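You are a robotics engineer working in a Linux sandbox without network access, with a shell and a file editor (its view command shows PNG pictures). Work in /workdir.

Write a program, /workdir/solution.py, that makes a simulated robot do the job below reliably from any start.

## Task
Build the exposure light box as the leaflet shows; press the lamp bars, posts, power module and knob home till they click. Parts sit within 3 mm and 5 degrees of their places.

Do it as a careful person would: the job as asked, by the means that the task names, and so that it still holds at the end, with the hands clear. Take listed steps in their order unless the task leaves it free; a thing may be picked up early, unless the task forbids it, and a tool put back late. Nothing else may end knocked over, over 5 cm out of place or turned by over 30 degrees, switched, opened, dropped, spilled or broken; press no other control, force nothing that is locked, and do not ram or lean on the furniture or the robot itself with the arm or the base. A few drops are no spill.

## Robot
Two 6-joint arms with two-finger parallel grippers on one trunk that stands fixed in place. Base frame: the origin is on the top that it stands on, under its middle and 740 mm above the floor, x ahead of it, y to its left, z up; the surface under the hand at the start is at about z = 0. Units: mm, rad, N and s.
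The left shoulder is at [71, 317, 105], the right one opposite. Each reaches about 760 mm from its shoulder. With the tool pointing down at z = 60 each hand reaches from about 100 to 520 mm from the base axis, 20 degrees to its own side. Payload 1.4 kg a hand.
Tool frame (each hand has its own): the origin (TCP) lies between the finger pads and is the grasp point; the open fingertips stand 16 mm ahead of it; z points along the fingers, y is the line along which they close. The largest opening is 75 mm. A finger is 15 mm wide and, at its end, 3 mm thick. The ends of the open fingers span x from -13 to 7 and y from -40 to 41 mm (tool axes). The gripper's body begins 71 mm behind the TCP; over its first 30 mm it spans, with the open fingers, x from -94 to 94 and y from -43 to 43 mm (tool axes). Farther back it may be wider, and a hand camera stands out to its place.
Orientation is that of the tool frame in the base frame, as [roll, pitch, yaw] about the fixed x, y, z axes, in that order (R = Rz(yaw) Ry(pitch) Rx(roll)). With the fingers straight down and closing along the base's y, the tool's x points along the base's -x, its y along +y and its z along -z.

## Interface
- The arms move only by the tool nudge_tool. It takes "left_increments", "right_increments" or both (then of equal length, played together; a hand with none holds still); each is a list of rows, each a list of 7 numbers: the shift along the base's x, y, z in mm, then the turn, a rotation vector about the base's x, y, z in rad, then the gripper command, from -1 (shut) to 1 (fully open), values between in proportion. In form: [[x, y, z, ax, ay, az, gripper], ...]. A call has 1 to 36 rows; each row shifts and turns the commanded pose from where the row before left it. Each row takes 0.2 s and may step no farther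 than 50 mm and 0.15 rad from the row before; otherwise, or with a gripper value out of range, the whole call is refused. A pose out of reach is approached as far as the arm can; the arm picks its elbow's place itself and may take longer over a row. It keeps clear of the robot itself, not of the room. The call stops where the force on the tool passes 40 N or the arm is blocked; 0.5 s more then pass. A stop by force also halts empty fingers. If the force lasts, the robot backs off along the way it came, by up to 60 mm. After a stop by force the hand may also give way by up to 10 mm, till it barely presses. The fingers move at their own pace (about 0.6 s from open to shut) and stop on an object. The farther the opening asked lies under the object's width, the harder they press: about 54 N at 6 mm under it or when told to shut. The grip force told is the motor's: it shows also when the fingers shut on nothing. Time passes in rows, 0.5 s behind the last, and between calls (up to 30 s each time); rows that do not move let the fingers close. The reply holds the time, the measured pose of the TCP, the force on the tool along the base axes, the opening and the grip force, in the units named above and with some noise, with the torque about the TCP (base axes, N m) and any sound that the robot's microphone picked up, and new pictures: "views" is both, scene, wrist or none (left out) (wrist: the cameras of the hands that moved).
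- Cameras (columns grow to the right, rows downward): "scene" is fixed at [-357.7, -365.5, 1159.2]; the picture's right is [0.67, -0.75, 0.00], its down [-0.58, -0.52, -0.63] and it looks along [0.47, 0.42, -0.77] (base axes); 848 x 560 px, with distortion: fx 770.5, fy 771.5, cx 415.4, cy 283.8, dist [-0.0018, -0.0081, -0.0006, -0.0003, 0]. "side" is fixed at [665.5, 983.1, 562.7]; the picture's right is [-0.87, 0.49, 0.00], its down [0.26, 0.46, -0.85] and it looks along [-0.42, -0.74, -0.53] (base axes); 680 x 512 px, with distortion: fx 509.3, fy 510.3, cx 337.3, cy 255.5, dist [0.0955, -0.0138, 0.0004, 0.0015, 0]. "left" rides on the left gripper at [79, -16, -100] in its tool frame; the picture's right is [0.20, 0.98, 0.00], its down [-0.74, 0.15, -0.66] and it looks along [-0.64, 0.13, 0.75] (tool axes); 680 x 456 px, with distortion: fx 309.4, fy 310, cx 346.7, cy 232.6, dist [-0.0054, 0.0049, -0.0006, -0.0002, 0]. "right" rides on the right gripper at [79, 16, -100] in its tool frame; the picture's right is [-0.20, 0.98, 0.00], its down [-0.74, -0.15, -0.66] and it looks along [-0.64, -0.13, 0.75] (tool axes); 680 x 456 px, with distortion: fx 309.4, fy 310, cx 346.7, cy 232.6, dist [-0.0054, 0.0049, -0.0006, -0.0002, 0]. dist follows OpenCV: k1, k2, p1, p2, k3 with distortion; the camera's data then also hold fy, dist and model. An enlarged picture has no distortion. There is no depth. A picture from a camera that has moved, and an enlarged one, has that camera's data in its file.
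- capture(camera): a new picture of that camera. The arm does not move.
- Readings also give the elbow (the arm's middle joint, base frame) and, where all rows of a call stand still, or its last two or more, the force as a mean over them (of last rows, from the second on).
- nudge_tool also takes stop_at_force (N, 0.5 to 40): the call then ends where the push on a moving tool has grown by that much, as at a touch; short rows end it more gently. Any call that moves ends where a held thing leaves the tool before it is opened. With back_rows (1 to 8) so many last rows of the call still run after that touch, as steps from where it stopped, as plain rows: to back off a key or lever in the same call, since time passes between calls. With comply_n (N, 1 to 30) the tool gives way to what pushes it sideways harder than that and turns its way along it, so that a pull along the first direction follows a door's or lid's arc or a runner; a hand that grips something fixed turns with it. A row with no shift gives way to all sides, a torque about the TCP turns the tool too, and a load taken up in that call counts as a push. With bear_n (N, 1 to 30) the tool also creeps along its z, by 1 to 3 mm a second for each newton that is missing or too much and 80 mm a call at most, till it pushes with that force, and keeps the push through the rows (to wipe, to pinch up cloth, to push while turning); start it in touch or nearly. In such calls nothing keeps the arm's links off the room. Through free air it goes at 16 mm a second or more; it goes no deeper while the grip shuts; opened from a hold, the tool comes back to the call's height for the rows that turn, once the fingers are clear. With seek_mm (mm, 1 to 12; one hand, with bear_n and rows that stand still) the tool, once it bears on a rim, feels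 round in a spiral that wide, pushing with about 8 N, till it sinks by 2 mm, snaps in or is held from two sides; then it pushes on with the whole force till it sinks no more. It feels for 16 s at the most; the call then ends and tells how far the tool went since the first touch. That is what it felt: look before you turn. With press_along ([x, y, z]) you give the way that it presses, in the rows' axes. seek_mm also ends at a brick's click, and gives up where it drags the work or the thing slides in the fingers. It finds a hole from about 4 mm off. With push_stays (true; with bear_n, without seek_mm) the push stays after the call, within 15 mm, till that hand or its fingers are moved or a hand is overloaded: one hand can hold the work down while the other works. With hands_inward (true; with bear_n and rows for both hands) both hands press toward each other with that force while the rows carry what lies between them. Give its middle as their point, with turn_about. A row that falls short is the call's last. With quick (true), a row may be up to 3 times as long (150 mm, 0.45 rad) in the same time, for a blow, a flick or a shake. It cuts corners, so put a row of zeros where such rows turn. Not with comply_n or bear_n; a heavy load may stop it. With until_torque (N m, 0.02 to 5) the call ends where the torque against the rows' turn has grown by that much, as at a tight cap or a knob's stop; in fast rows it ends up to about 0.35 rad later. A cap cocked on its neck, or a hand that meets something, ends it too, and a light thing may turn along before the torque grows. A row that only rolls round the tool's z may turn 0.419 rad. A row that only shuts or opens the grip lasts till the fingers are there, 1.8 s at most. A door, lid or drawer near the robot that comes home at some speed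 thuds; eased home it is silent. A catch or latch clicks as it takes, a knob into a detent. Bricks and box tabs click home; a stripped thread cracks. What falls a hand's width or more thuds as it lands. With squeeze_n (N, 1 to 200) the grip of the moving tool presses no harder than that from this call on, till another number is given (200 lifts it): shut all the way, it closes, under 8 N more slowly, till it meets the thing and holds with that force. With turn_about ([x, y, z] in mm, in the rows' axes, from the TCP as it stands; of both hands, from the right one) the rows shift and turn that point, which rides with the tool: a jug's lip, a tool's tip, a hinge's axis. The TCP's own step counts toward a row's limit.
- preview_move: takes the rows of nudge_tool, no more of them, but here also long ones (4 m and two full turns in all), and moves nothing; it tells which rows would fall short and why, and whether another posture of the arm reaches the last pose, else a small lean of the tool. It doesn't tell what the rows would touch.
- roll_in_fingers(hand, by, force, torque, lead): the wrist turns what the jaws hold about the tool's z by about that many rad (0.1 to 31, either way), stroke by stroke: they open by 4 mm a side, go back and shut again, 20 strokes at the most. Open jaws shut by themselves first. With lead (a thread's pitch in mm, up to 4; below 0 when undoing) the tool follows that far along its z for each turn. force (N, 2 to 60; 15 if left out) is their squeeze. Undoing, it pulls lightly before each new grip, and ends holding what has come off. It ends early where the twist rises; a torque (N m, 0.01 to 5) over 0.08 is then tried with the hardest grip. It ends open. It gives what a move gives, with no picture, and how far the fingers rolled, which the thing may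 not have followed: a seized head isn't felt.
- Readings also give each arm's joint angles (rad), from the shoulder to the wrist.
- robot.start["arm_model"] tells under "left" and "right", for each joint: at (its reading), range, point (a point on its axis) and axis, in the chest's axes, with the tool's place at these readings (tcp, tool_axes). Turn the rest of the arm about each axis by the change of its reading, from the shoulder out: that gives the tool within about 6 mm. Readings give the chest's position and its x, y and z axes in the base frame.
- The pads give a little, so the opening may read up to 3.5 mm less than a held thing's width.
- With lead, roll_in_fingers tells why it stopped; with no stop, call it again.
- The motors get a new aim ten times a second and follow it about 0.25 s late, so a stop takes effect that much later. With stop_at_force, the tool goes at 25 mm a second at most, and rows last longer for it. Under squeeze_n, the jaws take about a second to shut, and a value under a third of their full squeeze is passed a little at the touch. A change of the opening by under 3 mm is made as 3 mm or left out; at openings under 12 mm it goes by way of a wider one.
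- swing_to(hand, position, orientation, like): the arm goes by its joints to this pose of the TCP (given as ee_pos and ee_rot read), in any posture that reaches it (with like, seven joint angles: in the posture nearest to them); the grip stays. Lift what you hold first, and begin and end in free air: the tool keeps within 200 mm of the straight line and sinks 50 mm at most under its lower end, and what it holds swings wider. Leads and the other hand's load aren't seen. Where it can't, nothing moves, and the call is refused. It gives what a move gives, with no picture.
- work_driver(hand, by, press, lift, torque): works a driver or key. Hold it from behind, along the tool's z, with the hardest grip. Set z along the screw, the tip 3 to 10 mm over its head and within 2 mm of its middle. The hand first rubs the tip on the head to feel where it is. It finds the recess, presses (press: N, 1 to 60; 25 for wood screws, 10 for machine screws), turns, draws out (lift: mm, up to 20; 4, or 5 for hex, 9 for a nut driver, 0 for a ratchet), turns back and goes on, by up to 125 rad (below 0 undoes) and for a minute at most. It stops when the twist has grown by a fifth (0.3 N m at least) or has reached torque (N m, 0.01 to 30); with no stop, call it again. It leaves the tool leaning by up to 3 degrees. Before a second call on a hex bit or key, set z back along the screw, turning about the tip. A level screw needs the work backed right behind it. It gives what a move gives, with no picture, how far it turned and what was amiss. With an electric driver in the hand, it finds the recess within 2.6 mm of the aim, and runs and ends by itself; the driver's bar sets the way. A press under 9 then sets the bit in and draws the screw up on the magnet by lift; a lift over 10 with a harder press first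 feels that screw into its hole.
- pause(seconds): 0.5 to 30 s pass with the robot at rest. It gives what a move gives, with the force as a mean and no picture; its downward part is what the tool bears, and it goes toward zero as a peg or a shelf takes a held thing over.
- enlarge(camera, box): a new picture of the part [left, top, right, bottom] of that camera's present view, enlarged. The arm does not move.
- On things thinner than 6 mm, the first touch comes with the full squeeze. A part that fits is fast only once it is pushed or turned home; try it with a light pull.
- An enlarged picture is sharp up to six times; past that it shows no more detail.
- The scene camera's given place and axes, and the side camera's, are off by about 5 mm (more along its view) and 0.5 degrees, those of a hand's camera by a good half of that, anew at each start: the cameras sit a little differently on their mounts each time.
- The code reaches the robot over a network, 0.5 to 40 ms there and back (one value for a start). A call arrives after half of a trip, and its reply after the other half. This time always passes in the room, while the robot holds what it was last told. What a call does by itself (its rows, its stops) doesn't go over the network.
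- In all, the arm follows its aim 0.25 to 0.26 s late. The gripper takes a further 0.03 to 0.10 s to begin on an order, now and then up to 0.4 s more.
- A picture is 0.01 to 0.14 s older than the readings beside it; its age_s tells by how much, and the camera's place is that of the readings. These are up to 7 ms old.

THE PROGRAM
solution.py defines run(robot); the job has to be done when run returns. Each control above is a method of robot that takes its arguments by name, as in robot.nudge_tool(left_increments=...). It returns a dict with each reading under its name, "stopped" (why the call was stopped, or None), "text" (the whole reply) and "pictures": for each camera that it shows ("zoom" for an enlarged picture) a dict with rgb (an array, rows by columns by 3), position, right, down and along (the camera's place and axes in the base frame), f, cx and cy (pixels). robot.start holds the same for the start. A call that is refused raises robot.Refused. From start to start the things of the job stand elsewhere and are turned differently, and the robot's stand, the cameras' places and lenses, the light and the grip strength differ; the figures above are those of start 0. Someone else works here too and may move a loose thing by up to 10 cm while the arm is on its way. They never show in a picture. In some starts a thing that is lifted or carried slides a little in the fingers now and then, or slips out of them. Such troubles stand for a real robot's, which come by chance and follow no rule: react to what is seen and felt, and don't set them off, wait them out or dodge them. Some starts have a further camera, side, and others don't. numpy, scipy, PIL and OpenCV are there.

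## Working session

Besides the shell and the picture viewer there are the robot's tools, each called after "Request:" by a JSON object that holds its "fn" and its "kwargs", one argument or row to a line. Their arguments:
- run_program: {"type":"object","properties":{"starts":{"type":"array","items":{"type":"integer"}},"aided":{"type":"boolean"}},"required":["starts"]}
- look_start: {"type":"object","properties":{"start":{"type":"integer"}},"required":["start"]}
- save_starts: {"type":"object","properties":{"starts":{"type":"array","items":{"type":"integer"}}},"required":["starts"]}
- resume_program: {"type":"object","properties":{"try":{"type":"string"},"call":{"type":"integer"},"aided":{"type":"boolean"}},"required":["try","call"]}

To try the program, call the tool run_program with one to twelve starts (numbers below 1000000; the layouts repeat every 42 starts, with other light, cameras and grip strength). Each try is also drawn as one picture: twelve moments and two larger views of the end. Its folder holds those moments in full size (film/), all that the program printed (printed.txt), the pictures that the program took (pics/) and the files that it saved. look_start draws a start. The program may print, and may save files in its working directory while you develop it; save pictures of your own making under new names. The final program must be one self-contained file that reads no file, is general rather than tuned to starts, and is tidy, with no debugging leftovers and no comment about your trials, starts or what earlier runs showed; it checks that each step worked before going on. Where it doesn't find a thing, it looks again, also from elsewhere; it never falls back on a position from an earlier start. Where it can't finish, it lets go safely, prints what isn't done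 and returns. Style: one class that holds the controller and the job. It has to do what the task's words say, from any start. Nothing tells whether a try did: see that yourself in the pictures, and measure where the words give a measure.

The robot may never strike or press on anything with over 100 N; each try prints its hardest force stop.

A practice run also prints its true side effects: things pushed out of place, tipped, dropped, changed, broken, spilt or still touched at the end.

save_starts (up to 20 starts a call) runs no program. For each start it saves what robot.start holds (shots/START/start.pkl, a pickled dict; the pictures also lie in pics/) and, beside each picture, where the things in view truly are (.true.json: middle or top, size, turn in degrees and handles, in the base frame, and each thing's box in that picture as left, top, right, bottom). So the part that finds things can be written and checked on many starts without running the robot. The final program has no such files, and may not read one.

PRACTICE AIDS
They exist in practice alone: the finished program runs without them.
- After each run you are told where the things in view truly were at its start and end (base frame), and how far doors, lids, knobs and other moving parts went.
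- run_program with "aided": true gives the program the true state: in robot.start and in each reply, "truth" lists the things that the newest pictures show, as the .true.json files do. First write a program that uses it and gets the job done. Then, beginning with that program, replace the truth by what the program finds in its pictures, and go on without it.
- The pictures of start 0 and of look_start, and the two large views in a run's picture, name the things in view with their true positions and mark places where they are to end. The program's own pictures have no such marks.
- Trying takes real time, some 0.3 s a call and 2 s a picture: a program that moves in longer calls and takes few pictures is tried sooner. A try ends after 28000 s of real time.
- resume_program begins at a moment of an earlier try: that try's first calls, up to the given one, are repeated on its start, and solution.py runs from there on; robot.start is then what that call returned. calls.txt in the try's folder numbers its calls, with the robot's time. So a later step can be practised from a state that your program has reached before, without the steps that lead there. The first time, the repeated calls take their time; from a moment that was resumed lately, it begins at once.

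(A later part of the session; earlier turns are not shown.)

```bash
cd /workdir && sed -n 24,58p src/c_kit.py; cat src/d_vision.py src/e_search.py
```

```text
            edges += rim(x, y, PLATE_TOP - 4.4, 8, 8, wall=0, tone=DARKER, step=1.5)
    for x, y in CORNERS:
        edges += rim(x, y, PLATE_TOP, 11, 11, wall=-1, tone=DARKER, step=2)
    boxes = [solid(0, y, MAT_TOP, PLATE_TOP, 240, 18) for y in (-72, -36, 0, 36, 72)]
    boxes += [solid(x, -25, MAT_TOP, PLATE_TOP, 44, 240) for x in (-98, 98)]
    return shape(edges, boxes + [solid(0, -25, MAT_TOP, 28, 240, 240)], [('white', solid(0, -25, 30, 34, 240, 240))])


def bar_shape():
    lamps = (rim(x, 0, 17.2, 6.1, 6.1, tone=DARKER, step=1.5, trim=0.7) for x in range(-63, 64, 18))
    return bevelled(150, 16, 16, 'purple', sum(lamps, []))


def module_shape():
    vents = (rim(x, 0, 24, 2.35, 20.3, wall=0, tone=DARKER, step=4, trim=0.6) for x in range(-24, 25, 6))
    return bevelled(70, 28, 24, 'green', sum(vents, []), step=2)


def knob_shape():
    edges = ring(0, 0, 0, 15, up=-1) + ring(0, 0, 19.5, 13.85) + barrel(0, 0, 0, 15, 15)
    edges += ring(0, 0, 0, 3.4, wall=-1, up=-1, tone=DARKER)
    boxes = [solid(0, 0, 0, 19.5, 19.5, 19.5), solid(0, 0, 0, 19, 26, 9), solid(0, 0, 0, 19, 9, 26)]
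    return shape(edges, boxes, [('red', solid(0, 0, 0, 19.5, 23, 23))])


def post_shape():
    edges = barrel(0, 0, 73, 78, 3, step=1.2) + ring(0, 0, 81.2, 1.8) + block(0, 0, 0, 12, 10, 10, step=2)[4:]
    boxes = [solid(0, 0, 0, 12, 10, 10), solid(0, 0, 12, 72, 8, 8), solid(0, 0, 72, 81, 4.4, 4.4)]
    for i, j in itertools.product((-6.375, 6.375), repeat=2):
        edges += block(i, j, 12, 72, 7.25, 7.25, step=2.2)[:8]
        a, b = EX * np.sign(i), EY * np.sign(j)
        for at, face, other, tone in ((10 * (a + b), a, b, ANY), (10 * a + 2.75 * b, a, -b, DARKER),
                                      (10 * b + 2.75 * a, b, -a, DARKER)):
            up = np.cross(face, other) * 30
            edges.append(edge(at + EZ * 42 - up, at + EZ * 42 + up, face, other, tone, 2.2))
# ---------------------------------------------------------------- pictures

# Doubts about a pose, as shifts and turns in kit axes.
ROUGHLY, CLOSELY = (5, 5, 1.5, 0.04, 0.04, 0.1), (2, 2, 1.5, 0.03, 0.03, 0.03)
HAND_DOUBT, FIXED_DOUBT = np.diag(np.repeat((2.2, 0.007), 3)), np.diag(np.repeat((1.2, 0.002), 3))


def shot_of(picture):
    """A picture with its camera's data and its colour gradients, which are kept in hundredths."""
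    axes = np.array([picture[k] for k in ('right', 'down', 'along')], float).T
    image = cv2.GaussianBlur(np.asarray(picture['rgb'], np.float32), (0, 0), 0.8)
    gx, gy = (cv2.Sobel(image, -1, *order, scale=12.5).round().astype(np.int16) for order in ((1, 0), (0, 1)))
    dist = picture.get('dist')
    return Record(pose=pose(picture['position'], Rotation.from_matrix(axes).as_matrix()),
                  focal=np.array([picture['f'], picture.get('fy') or picture['f']]),
                  centre=np.array([picture['cx'], picture['cy']]) - 0.5,
                  dist=np.zeros(5) if dist is None else np.array(dist, float),
                  image=image.round().astype(np.uint8), gx=gx, gy=gy, size=np.array(image.shape[1::-1]),
                  hidden=np.zeros(image.shape[:2], np.uint8), bodies=[],
                  noise=max(0.35, float(np.percentile(np.linalg.norm(gx[::3, ::3] / 100, axis=2), 40))),
                  white=np.percentile(image[::4, ::4], 95, axis=(0, 1)).astype(np.float32) + 1)


def project(shot, P):
    """Pixels of points in the camera's axes."""
    xy = P[..., :2] / np.maximum(P[..., 2:], 1.0)
    x, y = np.clip(xy[..., 0], -2, 2), np.clip(xy[..., 1], -2, 2)
    k1, k2, p1, p2, k3 = shot.dist
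    r = np.minimum(x * x + y * y, 2.2)
    bend = np.stack([2 * p1 * x * y + p2 * (r + 2 * x * x), 2 * p2 * x * y + p1 * (r + 2 * y * y)], -1)
    return (xy * (1 + r * (k1 + r * (k2 + r * k3)))[..., None] + bend) * shot.focal + shot.centre


def fineness(shot, point):
    """Pixels per mm at a point."""
    return shot.focal[0] / np.linalg.norm(point - shot.pose[:3, 3], axis=-1)


def sample(image, uv, mode=cv2.INTER_LINEAR):
    """The image's values at pixels uv (rows, columns, 2)."""
    return cv2.remap(image, np.ascontiguousarray(np.clip(uv, -9999, 9999), np.float32), None, mode)


def in_view(shot, P, border=4, cover=2):
    """Which points, in the camera's axes, lie in the picture and aren't behind an arm (2) or also a finger (1)."""
    uv = project(shot, P)
    ok = (P[..., 2] > 25) & (uv >= border).all(-1) & (uv < shot.size - border - 1).all(-1)
    px = np.where(ok[..., None], uv + 0.5, 0).astype(int)
    return ok & (shot.hidden[px[..., 1], px[..., 0]] < cover)


def free_share(eye, P, bodies, shrink=0.25):
    """The share of each line of sight, from eye to the points P, that comes before bodies, given as (pose, boxes)."""
    free = np.ones(len(P))
    for T, boxes in bodies:
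        back = inv(T)
        o = carry(back, eye)
        d = carry(back, P) - o
        d = 1 / np.where(np.abs(d) < 1e-9, 1e-9, d)[:, None]
        mid, half = (boxes[:, :3] - o) * d, (boxes[:, 3:] - shrink) * np.abs(d)
        near, far = (mid - half).max(-1), (mid + half).min(-1)
        free = np.minimum(free, np.where((near < far) & (far > 0), near, 1).min(-1))
    return free


def blocked(eye, P, bodies):
    return free_share(eye, P, bodies) < 1


def showing(shot, form, T, bodies=()):
    """Indices of the edge points of a shape at pose T that the picture should show."""
    eye = shot.pose[:3, 3]
    sight = unit(carry(inv(T), eye) - form.points)
    a, b = (sight * form.face).sum(1), (sight * form.other).sum(1)
    outline = (a * b < 0) & ((np.maximum(a, b) > 0.03) | form.smooth)
    crease = (np.minimum(a, b) >= 0) & (np.maximum(a, b) > 0.15) & ~form.smooth
    ok = (outline | crease) & (np.abs((sight * form.along).sum(1)) < 0.97)
    ok &= in_view(shot, carry(inv(shot.pose) @ T, form.points))
    i = np.flatnonzero(ok)
    return i[~blocked(eye, carry(T, form.points[i]), [(T, form.boxes), *shot.bodies, *bodies])]


def drawn(shot, form, index, T):
    """Pixels and picture normals of edge points, for the shape's pose T in the camera's axes."""
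    P = carry(T, form.points[index])
    uv = project(shot, P)
    t = unit(project(shot, P + 0.2 * form.along[index] @ T[:3, :3].T) - uv)
    return uv, np.c_[-t[:, 1], t[:, 0]]


def edge_profiles(shot, form, index, C, reach):
    """How clearly an edge of the right direction lies at each pixel across the edge points, up to reach pixels off.

    Also gives the exact offsets of those edges, and how much each point counts, which is less where they crowd.
    """
    uv, normal = drawn(shot, form, index, C)
    steps = np.arange(-np.ceil(reach) - 1, np.ceil(reach) + 2)
    at = uv[:, None] + steps[:, None] * normal[:, None]
    gx, gy = (sample(g, at, cv2.INTER_CUBIC) / 100 for g in (shot.gx, shot.gy))
    nx, ny = normal[:, :1, None], normal[:, 1:, None]
    across, along = gx * nx + gy * ny, gy * nx - gx * ny
    tone = form.tone[index]
    strength = np.where(tone.any(1)[:, None], (across * tone[:, None]).sum(2), np.linalg.norm(across, axis=2))
    clean = np.maximum(strength - 1.2 * np.linalg.norm(along, axis=2) - 1.2 * shot.noise, 0)[:, 1:-1]
    low, mid, high = strength[:, :-2], strength[:, 1:-1], strength[:, 2:]
    offsets = steps[1:-1] + np.clip(0.5 * (high - low) / np.maximum(2 * mid - low - high, 1e-6), -1, 1)
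    spacing = np.linalg.norm(np.diff(uv, axis=0), axis=1)
    return (clean / (clean + 4 * shot.noise + 2) * (mid >= low) * (mid > high), offsets,
            np.minimum(np.r_[spacing, 5], np.r_[5, spacing]).clip(0, 5) / 5)


def match_edges(shot, form, index, C, reach):
    """For each edge point, the offset and the clearness of the best picture edge within reach, and its weight."""
    clear, offsets, room = edge_profiles(shot, form, index, C, reach)
    best = np.arange(len(index)), (clear * np.exp(-0.7 * (offsets / reach) ** 2)).argmax(1)
    return offsets[best], clear[best], room


def linearised(views, x):
    """For each view that shows its shape: what to match, its pixels per mm, and how far its edges move with x.

    A view is (shot, shape, function from the unknowns x to the shape's pose, bodies that may hide it).
    """
    for shot, form, place, bodies in views:
        back, T = inv(shot.pose), place(x)
        index = showing(shot, form, T, bodies)
        if len(index) > 1:
            uv, normal = drawn(shot, form, index, back @ T)
            near = np.array([back @ place(x + d) for d in np.eye(len(x)) * 1e-4])
            P = form.points[index] @ np.swapaxes(near[:, :3, :3], 1, 2) + near[:, None, :3, 3]
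            slopes = ((project(shot, P) - uv) * normal).sum(2).T / 1e-4
            yield (shot, form, index, back @ T), shot.focal[0] / np.linalg.norm(P[0].mean(0)), slopes


def hunt(views, spread):
    """The unknowns, anywhere within about twice their spread, that put most edges of the shapes on picture edges."""
    random, tables = np.random.default_rng(0), []
    for match, _, slopes in linearised(views, np.zeros(len(spread))):
        reach = int(np.clip(2.5 * np.linalg.norm(slopes * spread, axis=1).max(), 3, 150))
        clear, _, room = edge_profiles(*match, reach)
        some = random.permutation(len(room))[:350]
        votes = np.minimum(3 * clear[some], 1) * room[some, None] * len(room) / len(some)
        tables.append((np.float32(votes), np.float32(slopes[some] * spread), reach))
    best = np.zeros((1, len(spread)), np.float32)
    for scatter, keep in ((1.2, 40), (0.3, 12), (0.12, 4), (0.05, 1)):
        tries = best[random.integers(len(best), size=1200)] + scatter * random.normal(size=(1200, len(spread)))
        tries = np.vstack([best, np.float32(tries)])
        score = -0.5 * (tries ** 2).sum(1)
        for votes, slopes, reach in tables:
            width = 2 * int(max(1, reach * scatter / 25)) + 1
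            votes = cv2.blur(cv2.dilate(votes, np.ones((1, width))), (width, 1))
            at = np.clip(tries @ slopes.T + reach + 0.5, 0, 2 * reach).astype(int)
            score += votes[np.arange(len(votes)), at].sum(1)
        best = tries[np.argsort(-score)[:keep]]
    return best[0] * spread


def fit_edges(views, spread, reaches, x=0):
    """Fits unknowns x, of the given spread about zero, to picture edges within each reach (mm) in turn.

    Gives x and its covariance.
    """
    information = prior = np.diag(np.asarray(spread, float) ** -2)
    x = x + np.zeros(len(prior))
    for reach in reaches:
        rows = []
        for match, scale, slopes in linearised(views, x):
            pixels = max(2.0, reach * scale)
            offset, clear, room = match_edges(*match, pixels)
            rows.append(np.c_[offset, clear * room, np.full(len(room), pixels), slopes])
        if rows:
            (offset, weight, pixels), J, step = np.vstack(rows).T[:3], np.vstack(rows)[:, 3:], 0 * x
            for narrowing in np.geomspace(1, 6, 5):
                miss = (J @ step - offset) / np.maximum(pixels / narrowing, 0.5)
                w = weight / (1 + miss ** 2) ** 2 / np.maximum(1.0, pixels / 3) ** 2
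                information = J.T @ (J * w[:, None]) + prior
                step = np.linalg.solve(information, J.T @ (w * offset) - prior @ x)
            x = x + step
    return x, inv(information)


def support(shot, form, T, bodies=()):
    """How much of a shape's edges shows, the share that the picture bears out, and the share of its right colour."""
    index, C = showing(shot, form, T, bodies), inv(shot.pose) @ T
    if len(index) < 2:
        return 0.0, 0.0, 0.0
    slack = max(1.2, 0.4 * fineness(shot, T[:3, 3]))
    offset, clear, room = match_edges(shot, form, index, C, slack + 0.5)
    share = (np.minimum(clear * 4, 1) / (1 + (offset / slack) ** 4) * room).sum() / (room.sum() + 1)
    right = [[0.5]]
    for colour, box in form.paints:
        P = skin([box * (1, 1, 1, 0.8, 0.6, 0.6)], box[3:].max() / 5)
        P = P[in_view(shot, carry(C, P), cover=1) & ~blocked(shot.pose[:3, 3], carry(T, P), bodies)]
        if len(P):
            right.append(colour_share(colour, sample(shot.image, project(shot, carry(C, P))[None])[0] / shot.white))
    return room.sum(), share, np.concatenate(right).mean()


def bevel_shade(shot, C):
    """How much a wall, at pose C in the camera's axes, changes colour where the bevel at its foot should begin."""
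    side = np.sign(inv(C)[1, 3])
    P = carry(C, [[(x, side * y, z) for x in np.linspace(-30, 30, 240)] for y, z in ((1.55, 1.3), (2, 2.9), (2, 4.5))])
    bevel, face, further = np.float32(sample(shot.image, project(shot, P)))
    return np.linalg.norm(((bevel - 2 * face + further).clip(-15, 15).T * in_view(shot, P, cover=1).all(0)).mean(1))


def convincing(fit, held=False):
    """Whether a fit is believed. Gloss can hide a part's colour; many good edges or a grip on it make up for that."""
    enough = 0.56 if fit.colour > 0.35 or held else 0.7 if fit.colour > 0.1 or fit.amount > 250 else 1
    return fit.amount > 25 and fit.share > enough


def credit(fit):
    """How well a fit is borne out; in doubt, a part is taken to stand upright."""
    return fit.evidence * (1 + 0.15 * fit.pose[2, 2])


def refine(sort, T, shots, bodies):
    """Fits a part from a rough guess, which may also be taken to lie with one of its short axes level."""
    reach = np.sqrt(((sort.skin - sort.middle) ** 2).mean(0) @ (1 - np.eye(3)))
    up = np.roll(T[2, :3], -reach.argmin())
    roll = (np.arctan2(up[2], up[1]) + np.pi / 4) % (np.pi / 2) - np.pi / 4
    frames = [T @ pose(sort.middle, about(reach.argmin(), angle)) for angle in [roll] + [0.0] * int(abs(roll) > 0.05)]
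    return max((examine(sort.form, frame @ pose(-sort.middle), shots, bodies, 2.5 / np.r_[1, 1, 1, reach + 8], frame)
                for frame in frames), key=credit)


def examine(form, T, shots, bodies, spread, frame=None, carrier=None):
    """Fits a shape from a guess in the shots that show it best, each of which may be aimed a little off.

    spread is the doubt about the guess, in the frame or else about the shape's middle in kit axes. The guess
    shares the error of the camera named as its carrier. Gives the pose, also in each camera's axes,
    and how well the shots bear it out.
    """
    middle = carry(T, form.points.mean(0))
    worth = [len(showing(shot, form, T, bodies)) * min(fineness(shot, middle), 2.5) for shot in shots]
    shots = [shots[i] for i in np.argsort(worth)[::-1][:4] if worth[i] > 0]
    frame = pose(middle) if frame is None else frame
    local = inv(frame) @ T
    errors = [shot.doubt @ np.eye(6, 6 + 6 * len(shots), 6 + 6 * k) for k, shot in enumerate(shots)]
    shared = sum((e for e, shot in zip(errors, shots) if shot.name == carrier), np.zeros((6, 6 + 6 * len(shots))))
    place = lambda x, error=0: turned(nudged(frame, x[:6]) @ local, (error - shared) @ x, middle)
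    views = [(shot, form, functools.partial(place, error=e), bodies) for e, shot in zip(errors, shots)]
    spread = np.r_[spread, np.ones(6 * len(shots))]
    x, covariance = fit_edges(views, spread, (2.5, 1.5, 1, 0.5), hunt(views, spread))
    amount, share, colour = np.reshape([support(s, form, where(x), bodies) for s, _, where, _ in views], (-1, 3)).T
    shares = share.tolist()  # DEV
    share, colour = (float(amount @ v / (amount.sum() + 1)) for v in (share, colour))
    lever = np.array([motion(place(x), place(x + d)) / 1e-4 for d in np.eye(len(x)) * 1e-4])
    return Record(pose=place(x), seen={s.name: inv(s.pose) @ where(x) for s, _, where, _ in views},
                  views=[(s.name, round(a), round(h, 2), (e @ x)[:3].round(1).tolist()) for e, s, a, h in zip(errors, shots, amount, shares)],  # DEV
                  share=share, colour=colour, amount=amount.sum(), doubt=np.sqrt(np.diag(lever.T @ covariance @ lever)),
                  evidence=amount.sum() * (share - 0.5) * min(colour, 0.55))


def plan_view(shots, middle, half, cell, relief=True):
    """The pictures laid over each other as seen from above; with relief, heights count from the ground.

    Gives the cells' places as complex numbers, and a function of a height and a colour's name (or 'edge')
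    that tells the spectrum of how much of it is there. An edge's direction counts twice in its phase.
    """
    counts = [fft.next_fast_len(int(2 * h / cell)) for h in half]
    x, y = np.meshgrid(*[(c + (np.arange(n) - n / 2) * cell).astype(np.float32) for c, n in zip(middle, counts)])
    base = ground(np.dstack([x, y])) * relief

    @functools.lru_cache(2)
    def slices(z):
        found = []
        for shot in shots:
            P = carry(inv(shot.pose), np.dstack([x, y, base + z])).astype(np.float32)
            seen = cv2.erode(in_view(shot, P, cover=1).astype(np.uint8), np.ones((3, 3)))
            if seen.any():
                far = np.linalg.norm(P, axis=2)
                fine = shot.focal[0] / far
                image = cv2.GaussianBlur(shot.image, (0, 0), max(0.3, 0.3 * cell * np.median(fine[seen > 0])))
                weight = seen * (max(shot.pose[2, 3] - z, 1) / far) ** 2 * np.minimum(fine, 1)
                found.append((sample(image, project(shot, P)) / shot.white, weight.astype(np.float32)))
        return found

    @functools.lru_cache(None)
    def layer(z, what):
        total, weights = np.zeros(x.shape, np.complex64), 0.03
        for rgb, weight in slices(z):
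            if what == 'edge':
                tone = np.log(rgb + 0.08)
                slope = (cv2.Scharr(tone, -1, 1, 0) + 1j * cv2.Scharr(tone, -1, 0, 1)) / 32
                value = -(slope ** 2).sum(2) / ((np.abs(slope) ** 2).sum(2) + 0.008)
            else:
                value = colour_share(what, rgb)
            total, weights = total + value * weight, weights + weight
        return fft.fft2((total / weights).astype(np.complex64))

    return Record(places=x + 1j * y, layer=layer, cell=cell)


def probes(form, T, cell):
    """What a plan view shows of a shape at pose T: for each height and layer, places and their weights."""
    R, spot = T[:3, :3], lambda P: P[:, 0] + 1j * P[:, 1]
    P, along = carry(T, form.points), form.along @ R.T
    spacing = np.linalg.norm(np.diff(P, axis=0), axis=1)
    length = np.minimum(np.r_[spacing, 4], np.r_[4, spacing])
    length *= (np.maximum(form.face @ R[2], form.other @ R[2]) > 0.7) & (np.abs(along[:, 2]) < 0.7) & ~form.smooth
    level = np.round(P[:, 2] / 4) * 4
    found = [(z, 'edge', spot(P[level == z]), (spot(along).conj() ** 2 * length / length.sum())[level == z])
             for z in np.unique(level) if length[level == z].sum() > 0.12 * length.sum()]
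    for colour in dict(form.paints):
        boxes = [box for name, box in form.paints if name == colour]
        low, high = np.percentile(carry(T, skin(boxes, 999)), (0, 100), axis=0)
        z = np.round((0.25 * low[2] + 0.75 * high[2]) / 4) * 4
        grid = np.mgrid[low[0] - 12:high[0] + 12:cell / 2, low[1] - 12:high[1] + 12:cell / 2].reshape(2, -1).T
        local = carry(inv(T), np.c_[grid, np.full(len(grid), (low[2] + high[2]) / 2)])
        away = np.min([box_distance(local, box) for box in boxes], 0)
        inside, around = away < 0, (away > 4) & (away < 12)
        weight = (inside / inside.sum() - 0.6 * around / around.sum()) / len(dict(form.paints))
        found.append((z, colour, spot(grid)[inside | around], weight[inside | around]))
    return sorted(found, key=lambda probe: probe[0])


def sweep(plan, form, T, count, span=2 * np.pi):
    """The likeliest poses, with their scores, of a shape that lies as at T but shifted and turned on the table."""
    wanted, size = probes(form, T, plan.cell), plan.places.shape
    radius = np.linalg.norm(carry(T, form.points)[:, :2], axis=1).max()
    best, turn = np.full(size, -9.0), np.zeros(size)
    n = int(span * radius / (1.6 * plan.cell)) + 1
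    for yaw in (np.arange(n) - (n - 1) / 2) * span / n:
        total = 0
        for z, what, at, weight in wanted:
            p = -at * np.exp(1j * yaw) / plan.cell
            kernel = np.zeros(size, np.complex64)
            np.add.at(kernel, (np.round(p.imag).astype(int) % size[0], np.round(p.real).astype(int) % size[1]),
                      (weight * (np.exp(-2j * yaw) if what == 'edge' else 1)).astype(np.complex64))
            total = total + fft.fft2(kernel) * plan.layer(z, what)
        score = fft.ifft2(total).real
        turn[score > best] = yaw
        best = np.maximum(best, score)
    peaks = np.flatnonzero(best >= cv2.dilate(best, np.ones((5, 5))))
    return [(best.flat[i], flat(plan.places.flat[i].real, plan.places.flat[i].imag, 0, turn.flat[i]) @ T)
            for i in peaks[np.argsort(-best.flat[peaks])[:count]]]


def relief(bodies, middle, half):
    """A function that tells the height of all that is known under points, within a part of the table."""
    low, counts = np.subtract(middle, half) - 60, ((np.array(half) + 60) / 2).astype(int)
    cells = np.c_[low + 4 * np.indices(counts).reshape(2, -1).T, np.zeros(counts.prod())]
    heights = 1e6 * (1 - free_share(EZ * 1e6, cells, [(T, boxes[boxes[:, 2] < 200]) for T, boxes in bodies
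                                                      if boxes[0, 2] < 200])).reshape(counts)
    return lambda P: heights[tuple(np.moveaxis(np.clip((P[..., :2] - low) / 4 + 0.5, 0, counts - 1).astype(int), -1, 0))]


def sketch(shot, colour, bodies, alike):
    """A shot redrawn without distortion at about 1 mm a pixel, leaving out the known bodies that look alike.

    Gives its projection matrix, its pixels per mm, the depth to which the view is free, and four layers:
    the edges' doubled direction (two layers), their strength, and the share of a colour.
    """
    eye, centre = shot.pose[:3, 3], shot.pose[:3, :3] @ np.r_[(shot.size / 2 - shot.centre) / shot.focal, 1]
    fine = shot.focal[0] * max(-centre[2], 0.3) / eye[2]
    step = max(fine, 1)
    uv = np.dstack(np.meshgrid(*[np.arange(0, n, step) for n in shot.size]))
    rays = np.dstack([(uv - shot.centre) / shot.focal, np.ones(uv.shape[:2])]) * 3000
    rgb = sample(cv2.GaussianBlur(shot.image, (0, 0), 0.4 * step), project(shot, rays)) / shot.white
    slope = (cv2.Scharr(np.log(rgb + 0.08), -1, 1, 0) + 1j * cv2.Scharr(np.log(rgb + 0.08), -1, 0, 1)) / 32
    few, seen = carry(shot.pose, rays[1::3, 1::3]), in_view(shot, rays, 4 + 2 * step, 1)
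    free, new = (cv2.resize(free_share(eye, few.reshape(-1, 3), *which).reshape(few.shape[:2]), seen.shape[::-1],
                            interpolation=cv2.INTER_NEAREST) for which in ((bodies,), (alike, -2)))
    known = (new < 1) & (new <= free)
    edges = -(slope ** 2).sum(2) / ((np.abs(slope) ** 2).sum(2) + 0.004) * seen * (1 - 0.7 * known)
    share = np.where(seen & ~known, np.minimum(colour_share(colour, rgb), 0.7), 0.3)
    lens = np.vstack([np.c_[np.diag(shot.focal), shot.centre] / step, EZ])
    return Record(matrix=np.float32(lens @ inv(shot.pose)[:3]), eye=eye, scale=fine / step,
                  depth=np.float32(3000 * free * seen),
                  layers=np.dstack([edges.real, edges.imag, np.abs(edges), share]).astype(np.float32))


def glimpse(view, layers, P):
    """A sketch's layers at points P (rows, columns, 3), with nothing where it doesn't see them; also their pixels."""
    h = P.reshape(-1, 3) @ view.matrix[:, :3].T + view.matrix[:, 3]
    uv, depth = (h[:, :2] / np.maximum(h[:, 2:], 1)).reshape(*P.shape[:2], 2), h[:, 2].reshape(P.shape[:2])
    seen = (depth > 25) & (depth < sample(view.depth, uv, cv2.INTER_NEAREST) + 12)
    return sample(layers, uv) * seen[..., None], uv.view(np.complex64)[..., 0], seen


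def judge(form, views, height, blur, random):
    """A function that scores many poses of a shape at once by sketches, blurred by so many mm."""
    spacing = np.linalg.norm(np.diff(form.points, axis=0, append=0), axis=1).clip(0, 4) * (1 - 0.5 * form.smooth)
    some = random.choice(len(spacing), 48 if blur > 2 else 120, p=spacing / spacing.sum())
    boxes = np.array([box for colour, box in form.paints if colour == form.paints[0][0]])
    boxes = boxes[np.arange(24) % len(boxes)]
    inside = boxes[:, :3] + boxes[:, 3:] * random.permuted(np.linspace([-0.85] * 3, 0.85, 24), axis=0)
    points = np.float32(np.vstack([inside, form.points[some], form.points[some] + form.along[some]]))
    stacks = []
    for view in views:
        layers = cv2.GaussianBlur(view.layers, (0, 0), max(blur * view.scale, 0.6))
        stacks.append(np.dstack([layers[..., :2] / (layers[..., 2:3] + 0.4 / blur),
                                 np.minimum(layers[..., 3], 0.7) - 0.3]))

    def score(T):
        R, shift = np.float32(T[:, :3, :3]), np.float32(T[:, None, :3, 3])
        P = points @ R.swapaxes(1, 2) + shift
        total, weight = 0, 0.3
        for view, layers in zip(views, stacks):
            values, at, seen = glimpse(view, layers, P)
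            eye = ((np.float32(view.eye) - shift) @ R)[:, 0]
            a, b = (eye @ n[some].T > (n * form.points)[some].sum(1) for n in (form.face, form.other))
            shown = (a ^ b) + 0.5 * (a & b & ~form.smooth[some])
            rim = slice(24, 24 + len(some))
            along = (at[:, rim.stop:] - at[:, rim]) ** 2
            edges = (values[:, rim, 0] * along.real + values[:, rim, 1] * along.imag) / (np.abs(along) + 0.01)
            total += (edges * shown).sum(1) / (shown.sum(1) + 1) + 1.5 * values[:, :24, 2].mean(1)
            weight += seen.mean(1)
        above = P[..., 2] - height(P)
        return total / np.sqrt(weight) - 3 * (above[:, :24] < -1).mean(1) - 0.1 * (above.min(1) / blur - 2).clip(0)

    return lambda T: np.concatenate([score(T[i:i + 2000]) for i in range(0, len(T), 2000)])


def rummage(sort, shots, bodies, alike, middle, half, random):
    """The likeliest poses of a part that may lie any way up, on or against anything, in a part of the table."""
    form, height = sort.form, relief(bodies, middle, half)
    views = [sketch(shot, form.paints[0][0], bodies, alike) for shot in shots]
    spots = np.float32(random.uniform(-1, 1, (400, 500, 3)) * (*half, 0) + (*middle, 0))
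    spots[..., 2] = height(spots) + random.exponential(20, spots.shape[:2])
    looks = [glimpse(view, view.layers, spots) for view in views]
    odds = (sum(values[..., 3] for values, _, _ in looks) / (sum(seen for _, _, seen in looks) + 0.5)).ravel() ** 5 + 1e-9

    n = 16000
    lean = random.normal(size=(n, 3)) * random.choice((0, 0.15, 0.6), (n, 1))
    R = (Rotation.from_rotvec(lean).as_matrix() @ about(2, random.uniform(-np.pi, np.pi, n))
         @ random.choice(sort.rests, n)[:, :3, :3])
    T, anchors = np.tile(np.eye(4), (n, 1, 1)), skin([form.paints[0][1] * (1, 1, 1, 0.5, 0.5, 0.5)], 5)
    T[:, :3, :3] = R
    T[:, :3, 3] = (random.choice(spots.reshape(-1, 3), n, p=odds / odds.sum())
                   - (R @ random.choice(anchors, n)[..., None])[..., 0])
    arms = np.sqrt(((sort.skin - sort.middle) ** 2).mean(0) @ (1 - np.eye(3)))
    for blur, keep, rounds in ((6, 120, 3), (3, 40, 5), (1.5, 14, 6)):
        score = judge(form, views, height, blur, random)
        T = T[np.argsort(-score(T))]
        T = np.r_[distinct(sort, T, keep, 2 * blur), distinct(sort, T, keep // 2, 35)]
        for scatter in np.geomspace(blur, blur / 3, rounds):
            d = random.normal(size=(len(T), 24, 6)) * scatter / np.r_[1, 1, 1, arms] * (np.arange(24)[:, None] > 0)
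            steps = np.tile(np.eye(4), (len(T), 24, 1, 1))
            steps[..., :3, :3] = Rotation.from_rotvec(d[..., 3:].reshape(-1, 3)).as_matrix().reshape(len(T), 24, 3, 3)
            steps[..., :3, 3] = d[..., :3] + sort.middle - steps[..., :3, :3] @ sort.middle
            tries = T[:, None] @ steps
            T = tries[np.arange(len(T)), score(tries.reshape(-1, 4, 4)).reshape(len(T), 24).argmax(1)]
    return T[np.argsort(-score(T))]


def distinct(sort, poses, count, apart):
    """The first so many poses in which a part fills space differently by some mm."""
    spread = np.sqrt(((sort.skin - sort.middle) ** 2).mean(0))
    R, kept = poses[:, :3, :3], []
    marks = np.c_[R @ sort.middle + poses[:, :3, 3], (R * spread @ R.swapaxes(1, 2)).reshape(-1, 9)]
    left = np.arange(len(poses))
    while len(left) and len(kept) < count:
        kept.append(left[0])
        left = left[np.linalg.norm(marks[left] - marks[left[0]], axis=1) > apart]
    return poses[kept]
```

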